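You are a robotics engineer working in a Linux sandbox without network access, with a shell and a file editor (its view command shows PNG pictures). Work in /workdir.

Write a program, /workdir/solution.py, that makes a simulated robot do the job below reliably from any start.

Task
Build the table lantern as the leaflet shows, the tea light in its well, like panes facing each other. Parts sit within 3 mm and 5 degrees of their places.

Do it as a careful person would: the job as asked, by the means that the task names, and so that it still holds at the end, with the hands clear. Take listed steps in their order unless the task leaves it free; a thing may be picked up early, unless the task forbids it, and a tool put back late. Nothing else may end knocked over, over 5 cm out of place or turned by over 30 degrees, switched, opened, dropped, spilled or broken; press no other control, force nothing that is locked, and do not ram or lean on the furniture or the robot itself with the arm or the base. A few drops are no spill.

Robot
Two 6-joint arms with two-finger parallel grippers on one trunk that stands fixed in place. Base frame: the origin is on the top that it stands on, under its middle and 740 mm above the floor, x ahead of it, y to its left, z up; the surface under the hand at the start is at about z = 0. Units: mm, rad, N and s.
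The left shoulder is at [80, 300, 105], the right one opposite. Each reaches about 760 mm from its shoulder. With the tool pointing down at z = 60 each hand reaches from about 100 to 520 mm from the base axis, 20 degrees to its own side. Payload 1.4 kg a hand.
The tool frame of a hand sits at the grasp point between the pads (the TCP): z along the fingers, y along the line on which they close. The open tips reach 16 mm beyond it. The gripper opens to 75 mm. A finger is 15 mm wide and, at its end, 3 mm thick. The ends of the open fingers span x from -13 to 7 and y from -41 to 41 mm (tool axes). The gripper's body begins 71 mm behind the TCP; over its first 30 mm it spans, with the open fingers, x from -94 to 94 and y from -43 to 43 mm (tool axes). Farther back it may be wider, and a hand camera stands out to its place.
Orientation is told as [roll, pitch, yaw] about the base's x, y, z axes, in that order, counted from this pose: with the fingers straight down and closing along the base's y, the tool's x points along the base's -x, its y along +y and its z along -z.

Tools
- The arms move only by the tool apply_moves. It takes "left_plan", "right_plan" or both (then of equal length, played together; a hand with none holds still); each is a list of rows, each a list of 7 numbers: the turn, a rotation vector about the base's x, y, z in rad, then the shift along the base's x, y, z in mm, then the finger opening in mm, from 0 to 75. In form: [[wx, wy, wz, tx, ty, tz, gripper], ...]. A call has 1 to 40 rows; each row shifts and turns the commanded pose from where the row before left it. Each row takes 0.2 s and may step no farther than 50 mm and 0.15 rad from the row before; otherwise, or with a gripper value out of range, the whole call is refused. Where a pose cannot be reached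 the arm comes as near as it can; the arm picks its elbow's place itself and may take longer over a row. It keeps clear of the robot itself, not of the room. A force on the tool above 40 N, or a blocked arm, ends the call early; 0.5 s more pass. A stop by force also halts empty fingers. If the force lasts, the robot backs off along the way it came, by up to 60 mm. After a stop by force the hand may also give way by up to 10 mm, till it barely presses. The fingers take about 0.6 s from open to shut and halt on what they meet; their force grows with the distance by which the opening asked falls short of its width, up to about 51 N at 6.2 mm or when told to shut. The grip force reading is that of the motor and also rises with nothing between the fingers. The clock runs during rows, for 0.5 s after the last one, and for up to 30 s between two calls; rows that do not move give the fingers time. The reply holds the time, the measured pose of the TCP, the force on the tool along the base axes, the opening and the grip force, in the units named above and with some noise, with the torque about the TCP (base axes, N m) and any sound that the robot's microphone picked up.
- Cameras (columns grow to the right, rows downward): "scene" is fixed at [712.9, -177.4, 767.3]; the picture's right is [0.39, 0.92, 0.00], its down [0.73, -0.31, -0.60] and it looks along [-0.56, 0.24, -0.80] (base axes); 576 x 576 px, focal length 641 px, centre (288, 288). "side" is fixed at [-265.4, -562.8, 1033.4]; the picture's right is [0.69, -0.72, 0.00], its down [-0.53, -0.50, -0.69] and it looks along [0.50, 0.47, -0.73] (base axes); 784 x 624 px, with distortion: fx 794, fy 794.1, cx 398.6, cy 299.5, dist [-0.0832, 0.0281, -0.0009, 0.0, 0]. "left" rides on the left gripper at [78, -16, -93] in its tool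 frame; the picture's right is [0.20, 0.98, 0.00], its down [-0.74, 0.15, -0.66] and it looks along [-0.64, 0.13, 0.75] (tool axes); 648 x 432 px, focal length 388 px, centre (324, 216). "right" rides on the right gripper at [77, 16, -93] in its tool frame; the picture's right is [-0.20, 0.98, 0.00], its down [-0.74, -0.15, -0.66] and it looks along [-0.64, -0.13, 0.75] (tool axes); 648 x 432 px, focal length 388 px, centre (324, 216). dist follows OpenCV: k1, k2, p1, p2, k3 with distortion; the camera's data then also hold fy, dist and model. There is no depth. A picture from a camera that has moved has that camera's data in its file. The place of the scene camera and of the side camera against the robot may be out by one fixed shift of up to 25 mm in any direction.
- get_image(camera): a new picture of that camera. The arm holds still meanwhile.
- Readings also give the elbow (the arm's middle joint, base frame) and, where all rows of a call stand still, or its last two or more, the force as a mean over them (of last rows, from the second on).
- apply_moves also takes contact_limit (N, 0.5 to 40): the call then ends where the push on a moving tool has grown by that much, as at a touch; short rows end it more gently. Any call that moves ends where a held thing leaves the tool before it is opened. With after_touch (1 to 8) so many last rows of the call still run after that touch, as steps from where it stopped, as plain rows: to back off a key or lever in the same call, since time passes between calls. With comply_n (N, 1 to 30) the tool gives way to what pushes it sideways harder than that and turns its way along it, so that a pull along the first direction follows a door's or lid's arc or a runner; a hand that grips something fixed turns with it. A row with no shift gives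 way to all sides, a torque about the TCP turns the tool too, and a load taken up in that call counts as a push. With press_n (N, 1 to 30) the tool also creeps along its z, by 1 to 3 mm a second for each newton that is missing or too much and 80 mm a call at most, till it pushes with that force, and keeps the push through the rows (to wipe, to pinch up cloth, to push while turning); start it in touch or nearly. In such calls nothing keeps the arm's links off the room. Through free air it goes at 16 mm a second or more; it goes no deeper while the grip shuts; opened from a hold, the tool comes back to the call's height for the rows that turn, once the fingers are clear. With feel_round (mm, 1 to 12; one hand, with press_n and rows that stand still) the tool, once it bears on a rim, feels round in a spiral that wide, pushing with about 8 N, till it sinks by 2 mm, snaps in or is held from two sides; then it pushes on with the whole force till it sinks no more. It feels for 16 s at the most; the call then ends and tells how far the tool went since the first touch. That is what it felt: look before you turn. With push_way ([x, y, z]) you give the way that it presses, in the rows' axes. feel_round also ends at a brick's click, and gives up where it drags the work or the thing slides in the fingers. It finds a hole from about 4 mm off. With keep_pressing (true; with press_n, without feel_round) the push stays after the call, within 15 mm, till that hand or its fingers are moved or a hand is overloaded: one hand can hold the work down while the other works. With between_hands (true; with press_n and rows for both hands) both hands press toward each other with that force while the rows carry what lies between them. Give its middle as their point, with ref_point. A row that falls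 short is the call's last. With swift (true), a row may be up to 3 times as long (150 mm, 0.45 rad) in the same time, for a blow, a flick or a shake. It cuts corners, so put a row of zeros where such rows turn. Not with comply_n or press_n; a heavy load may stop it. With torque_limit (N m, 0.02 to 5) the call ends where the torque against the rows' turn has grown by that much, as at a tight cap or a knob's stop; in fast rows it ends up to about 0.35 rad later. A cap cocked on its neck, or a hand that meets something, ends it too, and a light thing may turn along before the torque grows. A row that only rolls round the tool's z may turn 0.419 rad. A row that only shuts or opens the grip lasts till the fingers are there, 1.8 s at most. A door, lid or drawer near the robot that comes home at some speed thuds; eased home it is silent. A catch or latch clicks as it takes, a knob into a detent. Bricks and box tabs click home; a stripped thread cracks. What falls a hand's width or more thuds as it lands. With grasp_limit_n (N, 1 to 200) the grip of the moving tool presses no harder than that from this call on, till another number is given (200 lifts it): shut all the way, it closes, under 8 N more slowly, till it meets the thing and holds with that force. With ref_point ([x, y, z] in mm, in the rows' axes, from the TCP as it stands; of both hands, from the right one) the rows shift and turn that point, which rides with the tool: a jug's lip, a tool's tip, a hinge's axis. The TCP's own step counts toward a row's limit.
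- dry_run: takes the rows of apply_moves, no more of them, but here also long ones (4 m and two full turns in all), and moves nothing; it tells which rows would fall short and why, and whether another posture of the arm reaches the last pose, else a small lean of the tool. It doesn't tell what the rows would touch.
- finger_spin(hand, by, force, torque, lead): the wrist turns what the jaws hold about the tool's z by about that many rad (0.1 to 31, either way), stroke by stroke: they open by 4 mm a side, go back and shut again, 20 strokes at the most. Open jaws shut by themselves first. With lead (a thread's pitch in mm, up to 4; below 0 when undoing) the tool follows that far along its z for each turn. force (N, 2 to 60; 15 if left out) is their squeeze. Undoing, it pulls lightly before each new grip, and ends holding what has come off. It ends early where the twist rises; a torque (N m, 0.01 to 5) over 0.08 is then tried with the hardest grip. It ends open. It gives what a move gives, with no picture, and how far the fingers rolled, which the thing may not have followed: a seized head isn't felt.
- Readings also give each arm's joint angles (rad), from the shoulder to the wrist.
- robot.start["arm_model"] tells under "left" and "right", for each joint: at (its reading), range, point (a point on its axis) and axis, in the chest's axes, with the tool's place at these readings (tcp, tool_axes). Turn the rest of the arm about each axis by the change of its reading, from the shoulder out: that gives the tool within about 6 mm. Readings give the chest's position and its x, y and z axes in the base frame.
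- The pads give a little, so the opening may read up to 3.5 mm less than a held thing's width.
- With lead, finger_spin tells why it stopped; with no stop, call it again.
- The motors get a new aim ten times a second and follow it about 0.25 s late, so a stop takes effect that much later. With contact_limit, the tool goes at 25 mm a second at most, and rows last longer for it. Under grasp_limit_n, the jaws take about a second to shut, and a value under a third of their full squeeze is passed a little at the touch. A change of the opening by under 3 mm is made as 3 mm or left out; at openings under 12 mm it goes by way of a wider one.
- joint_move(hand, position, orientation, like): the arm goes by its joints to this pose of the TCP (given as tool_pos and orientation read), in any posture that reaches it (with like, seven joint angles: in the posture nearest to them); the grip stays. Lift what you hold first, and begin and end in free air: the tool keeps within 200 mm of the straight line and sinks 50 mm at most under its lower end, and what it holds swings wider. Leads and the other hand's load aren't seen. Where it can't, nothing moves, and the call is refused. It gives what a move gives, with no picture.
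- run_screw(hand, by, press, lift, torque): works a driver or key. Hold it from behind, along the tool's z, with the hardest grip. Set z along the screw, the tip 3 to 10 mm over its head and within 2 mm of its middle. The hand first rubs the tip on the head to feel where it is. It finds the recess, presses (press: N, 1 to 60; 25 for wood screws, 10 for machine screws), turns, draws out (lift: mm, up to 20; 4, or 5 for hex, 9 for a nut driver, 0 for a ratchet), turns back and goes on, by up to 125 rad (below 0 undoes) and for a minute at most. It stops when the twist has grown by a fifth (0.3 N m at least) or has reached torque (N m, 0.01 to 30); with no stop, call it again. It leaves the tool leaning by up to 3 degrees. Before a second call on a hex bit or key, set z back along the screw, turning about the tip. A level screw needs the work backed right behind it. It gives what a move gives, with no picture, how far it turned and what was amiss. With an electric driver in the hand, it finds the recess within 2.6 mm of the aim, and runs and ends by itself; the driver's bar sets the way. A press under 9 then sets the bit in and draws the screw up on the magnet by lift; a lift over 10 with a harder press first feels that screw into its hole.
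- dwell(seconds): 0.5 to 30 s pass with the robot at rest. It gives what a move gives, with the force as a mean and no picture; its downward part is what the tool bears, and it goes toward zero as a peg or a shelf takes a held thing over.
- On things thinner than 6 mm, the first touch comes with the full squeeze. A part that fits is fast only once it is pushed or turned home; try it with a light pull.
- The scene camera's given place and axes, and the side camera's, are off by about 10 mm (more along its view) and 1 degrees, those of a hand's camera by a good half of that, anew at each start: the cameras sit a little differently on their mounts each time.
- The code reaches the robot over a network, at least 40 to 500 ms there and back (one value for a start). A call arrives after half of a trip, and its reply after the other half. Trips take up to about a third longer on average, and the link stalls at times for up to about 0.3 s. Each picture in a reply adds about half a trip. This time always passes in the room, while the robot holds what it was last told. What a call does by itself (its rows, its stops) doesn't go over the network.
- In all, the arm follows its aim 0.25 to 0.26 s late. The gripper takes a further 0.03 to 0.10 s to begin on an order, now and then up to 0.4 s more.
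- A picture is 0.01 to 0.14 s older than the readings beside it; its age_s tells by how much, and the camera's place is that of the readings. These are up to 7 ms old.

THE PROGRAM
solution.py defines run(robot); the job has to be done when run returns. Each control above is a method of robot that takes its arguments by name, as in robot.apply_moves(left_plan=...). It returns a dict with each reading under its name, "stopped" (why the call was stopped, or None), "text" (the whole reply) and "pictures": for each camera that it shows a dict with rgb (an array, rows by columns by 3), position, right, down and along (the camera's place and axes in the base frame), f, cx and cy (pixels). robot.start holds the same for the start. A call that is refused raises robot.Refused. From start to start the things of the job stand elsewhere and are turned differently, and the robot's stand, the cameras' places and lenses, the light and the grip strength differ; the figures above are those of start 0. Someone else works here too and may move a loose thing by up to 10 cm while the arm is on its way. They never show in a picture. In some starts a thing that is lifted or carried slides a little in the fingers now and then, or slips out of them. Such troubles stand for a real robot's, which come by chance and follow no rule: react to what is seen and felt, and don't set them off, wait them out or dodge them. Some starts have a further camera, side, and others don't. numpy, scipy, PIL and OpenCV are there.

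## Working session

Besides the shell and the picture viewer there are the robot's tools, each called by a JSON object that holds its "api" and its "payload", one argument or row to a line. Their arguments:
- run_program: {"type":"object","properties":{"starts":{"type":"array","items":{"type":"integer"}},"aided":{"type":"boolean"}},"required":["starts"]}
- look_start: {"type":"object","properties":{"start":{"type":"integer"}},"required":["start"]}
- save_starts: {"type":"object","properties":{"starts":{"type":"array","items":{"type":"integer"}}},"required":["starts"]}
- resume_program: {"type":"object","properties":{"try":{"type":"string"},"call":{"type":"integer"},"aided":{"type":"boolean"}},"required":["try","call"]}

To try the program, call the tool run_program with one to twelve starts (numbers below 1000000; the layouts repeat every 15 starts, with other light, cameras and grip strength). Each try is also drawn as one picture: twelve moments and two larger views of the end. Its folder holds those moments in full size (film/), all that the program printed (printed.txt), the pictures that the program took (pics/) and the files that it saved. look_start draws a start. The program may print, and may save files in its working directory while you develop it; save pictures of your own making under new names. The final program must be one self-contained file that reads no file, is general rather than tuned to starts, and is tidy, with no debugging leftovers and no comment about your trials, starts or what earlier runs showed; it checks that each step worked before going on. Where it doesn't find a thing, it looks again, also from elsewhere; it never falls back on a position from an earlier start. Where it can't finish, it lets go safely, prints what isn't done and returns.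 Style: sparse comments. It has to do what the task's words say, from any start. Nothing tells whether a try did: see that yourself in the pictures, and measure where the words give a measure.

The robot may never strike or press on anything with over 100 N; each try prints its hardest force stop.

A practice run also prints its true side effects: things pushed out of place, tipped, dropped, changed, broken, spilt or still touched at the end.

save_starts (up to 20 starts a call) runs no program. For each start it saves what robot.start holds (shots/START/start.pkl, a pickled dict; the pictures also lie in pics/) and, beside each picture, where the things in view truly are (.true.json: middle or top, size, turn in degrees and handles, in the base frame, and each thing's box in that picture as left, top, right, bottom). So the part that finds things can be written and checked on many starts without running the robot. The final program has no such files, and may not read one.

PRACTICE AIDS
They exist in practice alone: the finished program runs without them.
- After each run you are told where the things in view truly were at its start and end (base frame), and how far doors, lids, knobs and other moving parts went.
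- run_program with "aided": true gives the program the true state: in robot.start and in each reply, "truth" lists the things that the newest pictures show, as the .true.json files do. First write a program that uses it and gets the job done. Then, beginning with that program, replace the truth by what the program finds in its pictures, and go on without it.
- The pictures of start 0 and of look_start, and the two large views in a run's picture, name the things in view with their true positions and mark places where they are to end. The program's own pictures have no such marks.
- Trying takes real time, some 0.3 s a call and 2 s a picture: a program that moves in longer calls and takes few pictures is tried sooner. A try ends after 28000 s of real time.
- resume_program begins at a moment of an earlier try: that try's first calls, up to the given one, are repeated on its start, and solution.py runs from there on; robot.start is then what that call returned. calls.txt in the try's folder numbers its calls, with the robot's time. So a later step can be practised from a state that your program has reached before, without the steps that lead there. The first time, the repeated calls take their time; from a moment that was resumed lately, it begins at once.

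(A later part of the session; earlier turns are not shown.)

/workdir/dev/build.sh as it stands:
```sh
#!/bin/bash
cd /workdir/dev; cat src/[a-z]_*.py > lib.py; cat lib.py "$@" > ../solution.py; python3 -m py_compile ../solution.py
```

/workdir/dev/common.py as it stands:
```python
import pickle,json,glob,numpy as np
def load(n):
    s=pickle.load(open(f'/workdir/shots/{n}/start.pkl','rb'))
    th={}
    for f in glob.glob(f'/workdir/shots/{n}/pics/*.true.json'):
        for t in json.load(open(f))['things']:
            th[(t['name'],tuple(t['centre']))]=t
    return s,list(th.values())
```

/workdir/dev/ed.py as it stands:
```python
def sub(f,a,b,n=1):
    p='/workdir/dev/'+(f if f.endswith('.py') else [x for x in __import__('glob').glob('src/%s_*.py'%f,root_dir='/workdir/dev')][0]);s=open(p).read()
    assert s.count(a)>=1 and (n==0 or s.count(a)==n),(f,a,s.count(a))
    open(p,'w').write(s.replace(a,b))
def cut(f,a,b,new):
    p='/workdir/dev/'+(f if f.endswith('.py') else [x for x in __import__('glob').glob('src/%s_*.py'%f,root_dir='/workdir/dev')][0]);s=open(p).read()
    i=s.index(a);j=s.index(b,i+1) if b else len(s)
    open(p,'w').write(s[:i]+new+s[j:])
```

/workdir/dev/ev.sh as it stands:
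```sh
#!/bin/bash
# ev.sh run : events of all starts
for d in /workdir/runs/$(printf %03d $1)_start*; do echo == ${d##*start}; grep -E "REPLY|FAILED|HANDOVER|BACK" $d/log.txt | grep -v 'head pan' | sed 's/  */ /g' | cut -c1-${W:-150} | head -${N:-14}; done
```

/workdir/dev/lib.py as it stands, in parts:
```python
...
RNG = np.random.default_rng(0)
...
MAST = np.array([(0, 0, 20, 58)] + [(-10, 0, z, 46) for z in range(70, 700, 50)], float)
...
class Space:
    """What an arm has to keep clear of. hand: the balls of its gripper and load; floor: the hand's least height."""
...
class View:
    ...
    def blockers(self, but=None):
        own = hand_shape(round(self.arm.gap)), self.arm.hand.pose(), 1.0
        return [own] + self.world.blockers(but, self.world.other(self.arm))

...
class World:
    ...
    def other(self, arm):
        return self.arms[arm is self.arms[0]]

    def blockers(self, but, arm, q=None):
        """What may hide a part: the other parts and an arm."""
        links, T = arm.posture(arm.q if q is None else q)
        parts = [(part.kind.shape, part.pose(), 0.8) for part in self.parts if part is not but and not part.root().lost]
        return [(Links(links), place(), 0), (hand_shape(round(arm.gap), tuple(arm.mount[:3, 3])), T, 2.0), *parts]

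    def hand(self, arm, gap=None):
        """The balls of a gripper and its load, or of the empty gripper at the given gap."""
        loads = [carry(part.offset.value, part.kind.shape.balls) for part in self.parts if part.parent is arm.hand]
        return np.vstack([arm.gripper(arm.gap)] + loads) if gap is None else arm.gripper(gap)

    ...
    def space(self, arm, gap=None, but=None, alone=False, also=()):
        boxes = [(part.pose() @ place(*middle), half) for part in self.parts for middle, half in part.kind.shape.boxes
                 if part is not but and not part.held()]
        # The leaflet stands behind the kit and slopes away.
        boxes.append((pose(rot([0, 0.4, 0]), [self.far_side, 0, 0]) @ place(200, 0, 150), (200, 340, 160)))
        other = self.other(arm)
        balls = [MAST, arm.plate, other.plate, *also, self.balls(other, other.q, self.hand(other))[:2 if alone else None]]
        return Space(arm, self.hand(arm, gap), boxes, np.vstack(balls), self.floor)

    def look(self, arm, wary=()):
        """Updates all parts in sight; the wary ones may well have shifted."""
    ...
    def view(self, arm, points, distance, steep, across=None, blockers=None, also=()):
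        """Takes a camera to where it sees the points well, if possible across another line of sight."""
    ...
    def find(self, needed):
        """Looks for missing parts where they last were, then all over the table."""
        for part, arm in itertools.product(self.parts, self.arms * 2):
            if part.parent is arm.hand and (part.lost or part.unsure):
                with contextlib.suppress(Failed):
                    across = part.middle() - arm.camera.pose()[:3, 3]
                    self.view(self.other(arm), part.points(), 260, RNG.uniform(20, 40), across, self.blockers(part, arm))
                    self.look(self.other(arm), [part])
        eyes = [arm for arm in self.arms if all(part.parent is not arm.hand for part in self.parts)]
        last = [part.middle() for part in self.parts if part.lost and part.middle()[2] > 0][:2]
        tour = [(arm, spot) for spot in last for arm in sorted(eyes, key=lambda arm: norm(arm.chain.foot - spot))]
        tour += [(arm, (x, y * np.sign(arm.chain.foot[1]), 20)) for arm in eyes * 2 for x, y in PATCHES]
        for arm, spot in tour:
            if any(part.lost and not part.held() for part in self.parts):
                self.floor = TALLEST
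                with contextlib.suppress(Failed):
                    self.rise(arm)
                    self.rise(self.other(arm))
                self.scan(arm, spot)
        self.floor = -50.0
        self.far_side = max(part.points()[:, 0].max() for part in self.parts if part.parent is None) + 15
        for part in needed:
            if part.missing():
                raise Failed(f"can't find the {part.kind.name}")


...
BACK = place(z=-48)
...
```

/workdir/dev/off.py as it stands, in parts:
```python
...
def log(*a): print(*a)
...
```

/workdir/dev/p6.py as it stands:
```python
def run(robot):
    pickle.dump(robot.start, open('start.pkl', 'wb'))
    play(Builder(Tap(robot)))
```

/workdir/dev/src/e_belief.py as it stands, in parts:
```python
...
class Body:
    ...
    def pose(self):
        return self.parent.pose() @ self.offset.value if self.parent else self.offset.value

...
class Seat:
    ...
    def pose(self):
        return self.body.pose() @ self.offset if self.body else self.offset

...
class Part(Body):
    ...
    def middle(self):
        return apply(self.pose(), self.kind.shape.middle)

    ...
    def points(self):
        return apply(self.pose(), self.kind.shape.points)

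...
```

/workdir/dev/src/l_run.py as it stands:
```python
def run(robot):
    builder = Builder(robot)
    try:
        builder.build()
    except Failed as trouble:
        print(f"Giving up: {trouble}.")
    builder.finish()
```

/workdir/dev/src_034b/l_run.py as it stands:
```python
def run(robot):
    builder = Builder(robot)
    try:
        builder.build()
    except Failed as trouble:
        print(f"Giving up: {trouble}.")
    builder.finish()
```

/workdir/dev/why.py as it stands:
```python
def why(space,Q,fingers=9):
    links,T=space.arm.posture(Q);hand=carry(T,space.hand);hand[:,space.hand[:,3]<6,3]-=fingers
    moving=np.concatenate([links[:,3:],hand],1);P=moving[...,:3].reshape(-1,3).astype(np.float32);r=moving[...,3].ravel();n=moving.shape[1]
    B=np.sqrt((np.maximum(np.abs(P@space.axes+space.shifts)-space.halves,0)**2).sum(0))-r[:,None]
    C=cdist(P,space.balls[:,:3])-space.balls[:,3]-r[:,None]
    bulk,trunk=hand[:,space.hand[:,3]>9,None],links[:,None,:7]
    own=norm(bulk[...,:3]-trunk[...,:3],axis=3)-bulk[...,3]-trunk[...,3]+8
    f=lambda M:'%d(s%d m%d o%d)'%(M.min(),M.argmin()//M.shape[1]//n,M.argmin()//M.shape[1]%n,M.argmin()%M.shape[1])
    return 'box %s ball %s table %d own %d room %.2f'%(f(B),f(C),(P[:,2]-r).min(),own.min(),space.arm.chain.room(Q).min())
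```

{"api": "run_program", "payload": {
  "starts": [54,55,56,57,58,59,60,61,62,63,64,65]
}}

```text
start 54: the program ran to its end; ended at 732 s after 544 calls; force stops 0; side effects: none; picture: runs/035_start54/film.png
truly, at the start (base frame, mm): lantern base middle [345.0, 1.0, 10.0], turned -84.0 degrees; grooved post middle [413.0, 200.0, 77.0], turned -59.0 degrees; grooved post middle [446.0, 145.0, 77.0], turned -59.0 degrees; grooved post middle [501.0, 178.0, 77.0], turned -59.0 degrees; grooved post middle [468.0, 233.0, 77.0], turned -59.0 degrees; star pane middle [445.0, -142.0, 64.0], turned 7.0 degrees; heart pane middle [450.0, -187.0, 64.0], turned 7.0 degrees; star pane middle [456.0, -232.0, 64.0], turned 7.0 degrees; heart pane middle [462.0, -280.0, 64.0], turned 7.0 degrees; battery tea light middle [296.0, -112.0, 19.0], turned -75.0 degrees; top frame middle [287.0, 163.0, 8.0], turned -90.0 degrees; lantern roof middle [148.0, -137.0, 28.0], turned -124.0 degrees; pane holder middle [453.0, -209.0, 12.0], turned -83.0 degrees; post holder middle [457.0, 189.0, 11.0], turned -59.0 degrees; leaflet middle [660.0, -17.0, 133.0], turned -91.0 degrees
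truly, at the end (base frame, mm): lantern base middle [345.0, 1.0, 10.0], turned -84.0 degrees; grooved post middle [402.0, -46.0, 75.0], turned -175.0 degrees; grooved post middle [392.0, 58.0, 75.0], turned -85.0 degrees; grooved post middle [289.0, 47.0, 75.0], turned -84.0 degrees; grooved post middle [299.0, -57.0, 75.0], turned -85.0 degrees; star pane middle [350.0, -51.0, 74.0], turned 6.0 degrees; heart pane middle [294.0, -4.0, 74.0], turned 96.0 degrees; star pane middle [340.0, 53.0, 74.0], turned 6.0 degrees; heart pane middle [398.0, 7.0, 74.0], turned 96.0 degrees; battery tea light middle [345.0, 1.0, 34.0], turned 63.0 degrees; top frame middle [345.0, 1.0, 138.0], turned -84.0 degrees; lantern roof middle [345.0, 1.0, 166.0], turned -84.0 degrees; pane holder middle [453.0, -209.0, 12.0], turned -83.0 degrees; post holder middle [457.0, 189.0, 11.0], turned -59.0 degrees
The lantern is built.
rt 1004

start 55: the program ran to its end; ended at 702 s after 519 calls; force stops 0; side effects: none; picture: runs/035_start55/film.png
truly, at the start (base frame, mm): lantern base middle [338.0, 5.0, 10.0], turned -93.0 degrees; grooved post middle [339.0, 240.0, 77.0], turned -79.0 degrees; grooved post middle [350.0, 177.0, 77.0], turned -79.0 degrees; grooved post middle [413.0, 189.0, 77.0], turned -79.0 degrees; grooved post middle [402.0, 252.0, 77.0], turned -79.0 degrees; star pane middle [394.0, -117.0, 64.0], turned 7.0 degrees; heart pane middle [399.0, -161.0, 64.0], turned 7.0 degrees; star pane middle [404.0, -206.0, 64.0], turned 7.0 degrees; heart pane middle [410.0, -251.0, 64.0], turned 7.0 degrees; battery tea light middle [170.0, -52.0, 19.0], turned -99.0 degrees; top frame middle [149.0, 126.0, 8.0], turned -70.0 degrees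; lantern roof middle [226.0, -232.0, 28.0], turned -128.0 degrees; post holder middle [376.0, 215.0, 11.0], turned -79.0 degrees; pane holder middle [402.0, -184.0, 12.0], turned -83.0 degrees; leaflet middle [607.0, -16.0, 133.0], turned -90.0 degrees
truly, at the end (base frame, mm): lantern base middle [338.0, 4.0, 10.0], turned -93.0 degrees; grooved post middle [387.0, -50.0, 75.0], turned -93.0 degrees; grooved post middle [393.0, 54.0, 75.0], turned -93.0 degrees; grooved post middle [289.0, 60.0, 75.0], turned 177.0 degrees; grooved post middle [283.0, -45.0, 75.0], turned 177.0 degrees; star pane middle [286.0, 7.0, 74.0], turned 87.0 degrees; heart pane middle [335.0, -47.0, 74.0], turned -3.0 degrees; star pane middle [390.0, 2.0, 74.0], turned 86.0 degrees; heart pane middle [341.0, 57.0, 74.0], turned -3.0 degrees; battery tea light middle [338.0, 5.0, 34.0], turned -75.0 degrees; top frame middle [338.0, 5.0, 138.0], turned -93.0 degrees; lantern roof middle [338.0, 5.0, 166.0], turned -93.0 degrees; post holder middle [376.0, 215.0, 11.0], turned -79.0 degrees; pane holder middle [402.0, -184.0, 12.0], turned -83.0 degrees
Setback: something isn't where it was.
The lantern is built.
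rt 967

start 56: the program ran to its end; ended at 782 s after 567 calls; force stops 0; side effects: none; picture: runs/035_start56/film.png
truly, at the start (base frame, mm): lantern base middle [366.0, 49.0, 10.0], turned -89.0 degrees; grooved post middle [415.0, 234.0, 77.0], turned -78.0 degrees; grooved post middle [428.0, 172.0, 77.0], turned -78.0 degrees; grooved post middle [490.0, 185.0, 77.0], turned -78.0 degrees; grooved post middle [477.0, 247.0, 77.0], turned -78.0 degrees; star pane middle [456.0, -101.0, 64.0], turned -13.0 degrees; heart pane middle [446.0, -145.0, 64.0], turned -13.0 degrees; star pane middle [437.0, -188.0, 64.0], turned -13.0 degrees; heart pane middle [427.0, -232.0, 64.0], turned -13.0 degrees; battery tea light middle [195.0, -4.0, 19.0], turned -83.0 degrees; top frame middle [188.0, 162.0, 8.0], turned -81.0 degrees; lantern roof middle [176.0, -106.0, 28.0], turned -89.0 degrees; post holder middle [452.0, 209.0, 11.0], turned -78.0 degrees; pane holder middle [441.0, -166.0, 12.0], turned -103.0 degrees; leaflet middle [661.0, 75.0, 133.0], turned -88.0 degrees
truly, at the end (base frame, mm): lantern base middle [366.0, 49.0, 10.0], turned -89.0 degrees; grooved post middle [419.0, -3.0, 75.0], turned -89.0 degrees; grooved post middle [417.0, 101.0, 75.0], turned -89.0 degrees; grooved post middle [313.0, 100.0, 75.0], turned -179.0 degrees; grooved post middle [315.0, -5.0, 75.0], turned -179.0 degrees; star pane middle [314.0, 48.0, 74.0], turned 91.0 degrees; heart pane middle [367.0, -4.0, 74.0], turned 1.0 degrees; star pane middle [418.0, 49.0, 74.0], turned -89.0 degrees; heart pane middle [365.0, 101.0, 74.0], turned 1.0 degrees; battery tea light middle [366.0, 48.0, 34.0], turned -105.0 degrees; top frame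 middle [366.0, 48.0, 138.0], turned 1.0 degrees; lantern roof middle [365.0, 47.0, 166.0], turned 1.0 degrees; post holder middle [452.0, 209.0, 11.0], turned -78.0 degrees; pane holder middle [441.0, -166.0, 12.0], turned -103.0 degrees
The lantern is built.
rt 1090

start 57: the program ran to its end; ended at 653 s after 535 calls; force stops 0; side effects: none; picture: runs/035_start57/film.png
truly, at the start (base frame, mm): lantern base middle [338.0, 6.0, 10.0], turned -94.0 degrees; grooved post middle [341.0, 211.0, 77.0], turned -54.0 degrees; grooved post middle [378.0, 159.0, 77.0], turned -54.0 degrees; grooved post middle [430.0, 196.0, 77.0], turned -54.0 degrees; grooved post middle [392.0, 248.0, 77.0], turned -54.0 degrees; star pane middle [376.0, -114.0, 64.0], turned 4.0 degrees; heart pane middle [379.0, -159.0, 64.0], turned 4.0 degrees; star pane middle [382.0, -204.0, 64.0], turned 4.0 degrees; heart pane middle [385.0, -249.0, 64.0], turned 4.0 degrees; battery tea light middle [163.0, 11.0, 19.0], turned -89.0 degrees; top frame middle [198.0, 220.0, 8.0], turned -100.0 degrees; lantern roof middle [202.0, -155.0, 28.0], turned -107.0 degrees; pane holder middle [381.0, -182.0, 12.0], turned -86.0 degrees; post holder middle [385.0, 204.0, 11.0], turned -54.0 degrees; leaflet middle [594.0, 48.0, 133.0], turned -92.0 degrees
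truly, at the end (base frame, mm): lantern base middle [338.0, 6.0, 10.0], turned -94.0 degrees; grooved post middle [386.0, -50.0, 75.0], turned -94.0 degrees; grooved post middle [282.0, -42.0, 75.0], turned 176.0 degrees; grooved post middle [289.0, 61.0, 75.0], turned 176.0 degrees; grooved post middle [393.0, 54.0, 75.0], turned -5.0 degrees; star pane middle [286.0, 10.0, 74.0], turned 86.0 degrees; heart pane middle [334.0, -46.0, 74.0], turned -4.0 degrees; star pane middle [389.0, 2.0, 74.0], turned 86.0 degrees; heart pane middle [342.0, 58.0, 74.0], turned -4.0 degrees; battery tea light middle [339.0, 6.0, 34.0], turned -91.0 degrees; top frame middle [338.0, 6.0, 138.0], turned -4.0 degrees; lantern roof middle [337.0, 6.0, 166.0], turned -94.0 degrees; post holder middle [385.0, 204.0, 11.0], turned -54.0 degrees; pane holder middle [381.0, -182.0, 12.0], turned -86.0 degrees
The lantern is built.
rt 961

start 58: the program ran to its end; ended at 708 s after 538 calls; force stops 0; side effects: none; picture: runs/035_start58/film.png
truly, at the start (base frame, mm): lantern base middle [327.0, 38.0, 10.0], turned -85.0 degrees; grooved post middle [360.0, 227.0, 77.0], turned -87.0 degrees; grooved post middle [363.0, 163.0, 77.0], turned -87.0 degrees; grooved post middle [427.0, 166.0, 77.0], turned -87.0 degrees; grooved post middle [424.0, 230.0, 77.0], turned -87.0 degrees; star pane middle [393.0, -106.0, 64.0], turned -9.0 degrees; heart pane middle [386.0, -150.0, 64.0], turned -9.0 degrees; star pane middle [379.0, -195.0, 64.0], turned -9.0 degrees; heart pane middle [372.0, -239.0, 64.0], turned -9.0 degrees; battery tea light middle [168.0, 39.0, 19.0], turned -94.0 degrees; top frame middle [232.0, 208.0, 8.0], turned -94.0 degrees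; lantern roof middle [173.0, -148.0, 28.0], turned -116.0 degrees; post holder middle [393.0, 197.0, 11.0], turned -87.0 degrees; pane holder middle [382.0, -173.0, 12.0], turned -99.0 degrees; leaflet middle [587.0, 51.0, 133.0], turned -89.0 degrees
truly, at the end (base frame, mm): lantern base middle [327.0, 38.0, 10.0], turned -85.0 degrees; grooved post middle [384.0, -9.0, 75.0], turned -175.0 degrees; grooved post middle [280.0, -18.0, 75.0], turned -175.0 degrees; grooved post middle [271.0, 85.0, 75.0], turned -175.0 degrees; grooved post middle [374.0, 95.0, 75.0], turned -175.0 degrees; star pane middle [275.0, 33.0, 74.0], turned 95.0 degrees; heart pane middle [332.0, -13.0, 74.0], turned 5.0 degrees; star pane middle [379.0, 43.0, 74.0], turned -84.0 degrees; heart pane middle [323.0, 91.0, 74.0], turned 5.0 degrees; battery tea light middle [328.0, 39.0, 34.0], turned -89.0 degrees; top frame middle [327.0, 38.0, 138.0], turned 5.0 degrees; lantern roof middle [327.0, 38.0, 166.0], turned -85.0 degrees; post holder middle [393.0, 197.0, 11.0], turned -87.0 degrees; pane holder middle [382.0, -173.0, 12.0], turned -99.0 degrees
Setback: something isn't where it was.
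The lantern is built.
rt 980

start 59: the program ran to its end; ended at 930 s after 589 calls; force stops 0; side effects: none; picture: runs/035_start59/film.png
truly, at the start (base frame, mm): lantern base middle [366.0, -28.0, 10.0], turned -93.0 degrees; grooved post middle [404.0, 205.0, 77.0], turned -74.0 degrees; grooved post middle [422.0, 144.0, 77.0], turned -74.0 degrees; grooved post middle [484.0, 161.0, 77.0], turned -74.0 degrees; grooved post middle [466.0, 223.0, 77.0], turned -74.0 degrees; star pane middle [442.0, -199.0, 64.0], turned 2.0 degrees; heart pane middle [444.0, -245.0, 64.0], turned 2.0 degrees; star pane middle [445.0, -289.0, 64.0], turned 2.0 degrees; heart pane middle [446.0, -336.0, 64.0], turned 2.0 degrees; battery tea light middle [192.0, -77.0, 19.0], turned -72.0 degrees; top frame middle [232.0, 155.0, 8.0], turned -116.0 degrees; lantern roof middle [209.0, -215.0, 28.0], turned -109.0 degrees; pane holder middle [444.0, -267.0, 12.0], turned -88.0 degrees; post holder middle [444.0, 183.0, 11.0], turned -74.0 degrees; leaflet middle [654.0, -43.0, 133.0], turned -90.0 degrees
truly, at the end (base frame, mm): lantern base middle [366.0, -28.0, 10.0], turned -93.0 degrees; grooved post middle [415.0, -84.0, 75.0], turned -93.0 degrees; grooved post middle [421.0, 20.0, 75.0], turned -94.0 degrees; grooved post middle [317.0, 27.0, 75.0], turned 177.0 degrees; grooved post middle [311.0, -77.0, 75.0], turned -94.0 degrees; star pane middle [314.0, -25.0, 74.0], turned 87.0 degrees; heart pane middle [369.0, 24.0, 74.0], turned -3.0 degrees; star pane middle [417.0, -32.0, 74.0], turned 87.0 degrees; heart pane middle [362.0, -80.0, 74.0], turned -3.0 degrees; battery tea light middle [366.0, -29.0, 34.0], turned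 -30.0 degrees; top frame middle [366.0, -29.0, 138.0], turned -93.0 degrees; lantern roof middle [365.0, -29.0, 166.0], turned 177.0 degrees; pane holder middle [444.0, -267.0, 12.0], turned -88.0 degrees; post holder middle [444.0, 183.0, 11.0], turned -74.0 degrees
The lantern is built.
rt 1151

start 60: the program ran to its end; ended at 692 s after 529 calls; force stops 0; side effects: none; picture: runs/035_start60/film.png
truly, at the start (base frame, mm): lantern base middle [350.0, -18.0, 10.0], turned -121.0 degrees; grooved post middle [365.0, 222.0, 77.0], turned -77.0 degrees; grooved post middle [379.0, 159.0, 77.0], turned -77.0 degrees; grooved post middle [441.0, 173.0, 77.0], turned -77.0 degrees; grooved post middle [427.0, 236.0, 77.0], turned -77.0 degrees; star pane middle [404.0, -169.0, 64.0], turned -11.0 degrees; heart pane middle [395.0, -213.0, 64.0], turned -11.0 degrees; star pane middle [386.0, -257.0, 64.0], turned -11.0 degrees; heart pane middle [378.0, -302.0, 64.0], turned -11.0 degrees; battery tea light middle [211.0, -5.0, 19.0], turned -97.0 degrees; top frame middle [232.0, 208.0, 8.0], turned -104.0 degrees; lantern roof middle [202.0, -226.0, 28.0], turned -89.0 degrees; post holder middle [403.0, 198.0, 11.0], turned -77.0 degrees; pane holder middle [391.0, -235.0, 12.0], turned -101.0 degrees; leaflet middle [591.0, 22.0, 133.0], turned -89.0 degrees
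truly, at the end (base frame, mm): lantern base middle [350.0, -18.0, 10.0], turned -121.0 degrees; grooved post middle [367.0, -89.0, 75.0], turned -121.0 degrees; grooved post middle [421.0, 0.0, 75.0], turned -121.0 degrees; grooved post middle [332.0, 54.0, 75.0], turned -121.0 degrees; grooved post middle [278.0, -35.0, 75.0], turned -120.0 degrees; star pane middle [322.0, -62.0, 74.0], turned -31.0 degrees; heart pane middle [305.0, 10.0, 74.0], turned 59.0 degrees; star pane middle [377.0, 27.0, 74.0], turned 149.0 degrees; heart pane middle [395.0, -45.0, 74.0], turned 59.0 degrees; battery tea light middle [351.0, -17.0, 34.0], turned -24.0 degrees; top frame middle [350.0, -18.0, 138.0], turned -31.0 degrees; lantern roof middle [349.0, -18.0, 166.0], turned -31.0 degrees; pane holder middle [391.0, -235.0, 12.0], turned -101.0 degrees; post holder middle [403.0, 198.0, 11.0], turned -77.0 degrees
The lantern is built.
rt 964

start 61: the program ran to its end; ended at 852 s after 659 calls; force stops 0; side effects: none; picture: runs/035_start61/film.png
truly, at the start (base frame, mm): lantern base middle [319.0, 12.0, 10.0], turned -120.0 degrees; grooved post middle [368.0, 243.0, 77.0], turned -96.0 degrees; grooved post middle [362.0, 180.0, 77.0], turned -96.0 degrees; grooved post middle [425.0, 173.0, 77.0], turned -96.0 degrees; grooved post middle [432.0, 237.0, 77.0], turned -96.0 degrees; star pane middle [407.0, -182.0, 64.0], turned 0.0 degrees; heart pane middle [407.0, -227.0, 64.0], turned 0.0 degrees; star pane middle [407.0, -274.0, 64.0], turned 0.0 degrees; heart pane middle [408.0, -317.0, 64.0], turned 0.0 degrees; battery tea light middle [177.0, -3.0, 19.0], turned -111.0 degrees; top frame middle [105.0, 122.0, 8.0], turned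 -95.0 degrees; lantern roof middle [128.0, -120.0, 28.0], turned -83.0 degrees; pane holder middle [407.0, -250.0, 12.0], turned -90.0 degrees; post holder middle [397.0, 208.0, 11.0], turned -96.0 degrees; leaflet middle [605.0, 2.0, 133.0], turned -92.0 degrees
truly, at the end (base frame, mm): lantern base middle [319.0, 12.0, 10.0], turned -120.0 degrees; grooved post middle [337.0, -59.0, 75.0], turned -120.0 degrees; grooved post middle [390.0, 31.0, 75.0], turned -121.0 degrees; grooved post middle [299.0, 83.0, 75.0], turned -120.0 degrees; grooved post middle [247.0, -7.0, 75.0], turned -120.0 degrees; star pane middle [273.0, 38.0, 74.0], turned 59.0 degrees; heart pane middle [293.0, -34.0, 74.0], turned 150.0 degrees; star pane middle [364.0, -14.0, 74.0], turned 60.0 degrees; heart pane middle [345.0, 57.0, 74.0], turned 150.0 degrees; battery tea light middle [319.0, 13.0, 34.0], turned -165.0 degrees; top frame middle [319.0, 12.0, 138.0], turned -120.0 degrees; lantern roof middle [318.0, 12.0, 166.0], turned -30.0 degrees; pane holder middle [407.0, -250.0, 12.0], turned -90.0 degrees; post holder middle [397.0, 208.0, 11.0], turned -96.0 degrees
Setback: the star pane hangs by its edge.
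Setback: something isn't where it was.
Setback: the top frame can't be seated as it is held.
Setback: the heart pane is out of its place.
The lantern is built.
rt 1159

start 62: the program ran to its end; ended at 991 s after 579 calls; force stops 0; side effects: none; picture: runs/035_start62/film.png
truly, at the start (base frame, mm): lantern base middle [332.0, 10.0, 10.0], turned -68.0 degrees; grooved post middle [364.0, 260.0, 77.0], turned -88.0 degrees; grooved post middle [366.0, 196.0, 77.0], turned -88.0 degrees; grooved post middle [430.0, 198.0, 77.0], turned -88.0 degrees; grooved post middle [428.0, 262.0, 77.0], turned -88.0 degrees; star pane middle [413.0, -167.0, 64.0], turned -9.0 degrees; heart pane middle [406.0, -211.0, 64.0], turned -9.0 degrees; star pane middle [398.0, -256.0, 64.0], turned -9.0 degrees; heart pane middle [391.0, -300.0, 64.0], turned -9.0 degrees; battery tea light middle [199.0, -18.0, 19.0], turned -90.0 degrees; top frame middle [106.0, 122.0, 8.0], turned -96.0 degrees; lantern roof middle [188.0, -180.0, 28.0], turned -60.0 degrees; post holder middle [397.0, 229.0, 11.0], turned -88.0 degrees; pane holder middle [402.0, -234.0, 12.0], turned -99.0 degrees; leaflet middle [607.0, -17.0, 133.0], turned -93.0 degrees
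truly, at the end (base frame, mm): lantern base middle [332.0, 10.0, 10.0], turned -68.0 degrees; grooved post middle [303.0, -58.0, 75.0], turned -157.0 degrees; grooved post middle [264.0, 39.0, 75.0], turned -160.0 degrees; grooved post middle [361.0, 78.0, 75.0], turned -158.0 degrees; star pane middle [283.0, -10.0, 74.0], turned 112.0 degrees; heart pane middle [351.0, -38.0, 74.0], turned 22.0 degrees; star pane middle [380.0, 29.0, 74.0], turned 112.0 degrees; heart pane middle [313.0, 58.0, 74.0], turned 22.0 degrees; battery tea light middle [332.0, 9.0, 34.0], turned -67.0 degrees; top frame middle [332.0, 10.0, 138.0], turned -68.0 degrees; lantern roof middle [332.0, 9.0, 166.0], turned -68.0 degrees; pane holder middle [402.0, -234.0, 12.0], turned -99.0 degrees; post holder middle [397.0, 229.0, 11.0], turned -88.0 degrees
Setback: the right arm stopped: stopped in row 8 (right hand): the held thing left the tool; the commanded pose is now the measured one.
The lantern is built.
rt 1232

start 63: the program ran to its end; ended at 753 s after 549 calls; force stops 0; side effects: none; picture: runs/035_start63/film.png
truly, at the start (base frame, mm): lantern base middle [329.0, 26.0, 10.0], turned -87.0 degrees; grooved post middle [356.0, 239.0, 77.0], turned -82.0 degrees; grooved post middle [365.0, 175.0, 77.0], turned -82.0 degrees; grooved post middle [428.0, 184.0, 77.0], turned -82.0 degrees; grooved post middle [419.0, 248.0, 77.0], turned -82.0 degrees; star pane middle [391.0, -113.0, 64.0], turned -1.0 degrees; heart pane middle [390.0, -158.0, 64.0], turned -1.0 degrees; star pane middle [389.0, -203.0, 64.0], turned -1.0 degrees; heart pane middle [388.0, -248.0, 64.0], turned -1.0 degrees; battery tea light middle [161.0, 7.0, 19.0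], turned -81.0 degrees; top frame middle [158.0, 144.0, 8.0], turned -99.0 degrees; lantern roof middle [103.0, -115.0, 28.0], turned -98.0 degrees; pane holder middle [390.0, -180.0, 12.0], turned -91.0 degrees; post holder middle [392.0, 212.0, 11.0], turned -82.0 degrees; leaflet middle [610.0, 102.0, 133.0], turned -92.0 degrees
truly, at the end (base frame, mm): lantern base middle [329.0, 26.0, 10.0], turned -87.0 degrees; grooved post middle [383.0, -24.0, 75.0], turned -177.0 degrees; grooved post middle [279.0, -29.0, 75.0], turned -177.0 degrees; grooved post middle [274.0, 75.0, 75.0], turned -177.0 degrees; grooved post middle [378.0, 80.0, 75.0], turned -177.0 degrees; star pane middle [277.0, 23.0, 74.0], turned 93.0 degrees; heart pane middle [331.0, -26.0, 74.0], turned 3.0 degrees; star pane middle [381.0, 29.0, 74.0], turned 93.0 degrees; heart pane middle [325.0, 77.0, 74.0], turned 3.0 degrees; battery tea light middle [329.0, 26.0, 34.0], turned -174.0 degrees; top frame middle [329.0, 26.0, 138.0], turned -177.0 degrees; lantern roof middle [328.0, 26.0, 166.0], turned 3.0 degrees; post holder middle [392.0, 212.0, 11.0], turned -82.0 degrees; pane holder middle [389.0, -180.0, 12.0], turned -91.0 degrees; leaflet middle [610.0, 102.0, 133.0], turned -92.0 degrees
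The lantern is built.
rt 1043

start 64: the program ran to its end; ended at 669 s after 538 calls; force stops 0; side effects: none; picture: runs/035_start64/film.png
truly, at the start (base frame, mm): lantern base middle [380.0, -17.0, 10.0], turned -88.0 degrees; grooved post middle [415.0, 210.0, 77.0], turned -84.0 degrees; grooved post middle [421.0, 146.0, 77.0], turned -84.0 degrees; grooved post middle [485.0, 152.0, 77.0], turned -84.0 degrees; grooved post middle [478.0, 216.0, 77.0], turned -84.0 degrees; star pane middle [456.0, -130.0, 64.0], turned -2.0 degrees; heart pane middle [455.0, -175.0, 64.0], turned -2.0 degrees; star pane middle [453.0, -220.0, 64.0], turned -2.0 degrees; heart pane middle [452.0, -265.0, 64.0], turned -2.0 degrees; battery tea light middle [267.0, -127.0, 19.0], turned -99.0 degrees; top frame middle [273.0, 209.0, 8.0], turned -91.0 degrees; lantern roof middle [145.0, -134.0, 28.0], turned -125.0 degrees; pane holder middle [454.0, -198.0, 12.0], turned -92.0 degrees; post holder middle [450.0, 181.0, 11.0], turned -84.0 degrees; leaflet middle [640.0, 115.0, 133.0], turned -91.0 degrees
truly, at the end (base frame, mm): lantern base middle [380.0, -17.0, 10.0], turned -88.0 degrees; grooved post middle [434.0, -68.0, 75.0], turned -178.0 degrees; grooved post middle [330.0, -71.0, 75.0], turned -179.0 degrees; grooved post middle [327.0, 33.0, 75.0], turned -177.0 degrees; grooved post middle [431.0, 36.0, 75.0], turned -91.0 degrees; star pane middle [381.0, -69.0, 74.0], turned 2.0 degrees; heart pane middle [329.0, -19.0, 74.0], turned 92.0 degrees; star pane middle [378.0, 36.0, 74.0], turned 2.0 degrees; heart pane middle [432.0, -16.0, 74.0], turned 92.0 degrees; battery tea light middle [381.0, -16.0, 34.0], turned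 -81.0 degrees; top frame middle [380.0, -17.0, 138.0], turned -88.0 degrees; lantern roof middle [380.0, -17.0, 166.0], turned -88.0 degrees; pane holder middle [454.0, -198.0, 12.0], turned -92.0 degrees; post holder middle [449.0, 181.0, 11.0], turned -84.0 degrees; leaflet middle [640.0, 115.0, 133.0], turned -91.0 degrees
The lantern is built.
rt 949

start 65: the program ran to its end; ended at 850 s after 509 calls; force stops 0; side effects: none; picture: runs/035_start65/film.png
truly, at the start (base frame, mm): lantern base middle [306.0, -4.0, 10.0], turned -73.0 degrees; grooved post middle [334.0, 226.0, 77.0], turned -84.0 degrees; grooved post middle [341.0, 162.0, 77.0], turned -84.0 degrees; grooved post middle [405.0, 169.0, 77.0], turned -84.0 degrees; grooved post middle [398.0, 233.0, 77.0], turned -84.0 degrees; star pane middle [385.0, -159.0, 64.0], turned 0.0 degrees; heart pane middle [385.0, -204.0, 64.0], turned 0.0 degrees; star pane middle [384.0, -245.0, 64.0], turned 0.0 degrees; heart pane middle [384.0, -294.0, 64.0], turned 0.0 degrees; battery tea light middle [241.0, -133.0, 19.0], turned -125.0 degrees; top frame middle [187.0, 173.0, 8.0], turned -91.0 degrees; lantern roof middle [125.0, -138.0, 28.0], turned -97.0 degrees; pane holder middle [384.0, -226.0, 12.0], turned -90.0 degrees; post holder middle [370.0, 197.0, 11.0], turned -84.0 degrees; leaflet middle [582.0, -13.0, 133.0], turned -87.0 degrees
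truly, at the end (base frame, mm): lantern base middle [306.0, -4.0, 10.0], turned -73.0 degrees; grooved post middle [371.0, -38.0, 75.0], turned -163.0 degrees; grooved post middle [272.0, -69.0, 75.0], turned -162.0 degrees; grooved post middle [241.0, 30.0, 75.0], turned -163.0 degrees; grooved post middle [341.0, 61.0, 75.0], turned -163.0 degrees; star pane middle [321.0, -54.0, 74.0], turned 17.0 degrees; heart pane middle [257.0, -19.0, 74.0], turned 107.0 degrees; star pane middle [291.0, 46.0, 74.0], turned 17.0 degrees; heart pane middle [356.0, 11.0, 74.0], turned 107.0 degrees; battery tea light middle [306.0, -5.0, 34.0], turned -109.0 degrees; top frame middle [306.0, -4.0, 138.0], turned -163.0 degrees; lantern roof middle [306.0, -4.0, 166.0], turned -73.0 degrees; pane holder middle [384.0, -226.0, 12.0], turned -90.0 degrees; post holder middle [370.0, 198.0, 11.0], turned -84.0 degrees
The lantern is built.
rt 1093
```

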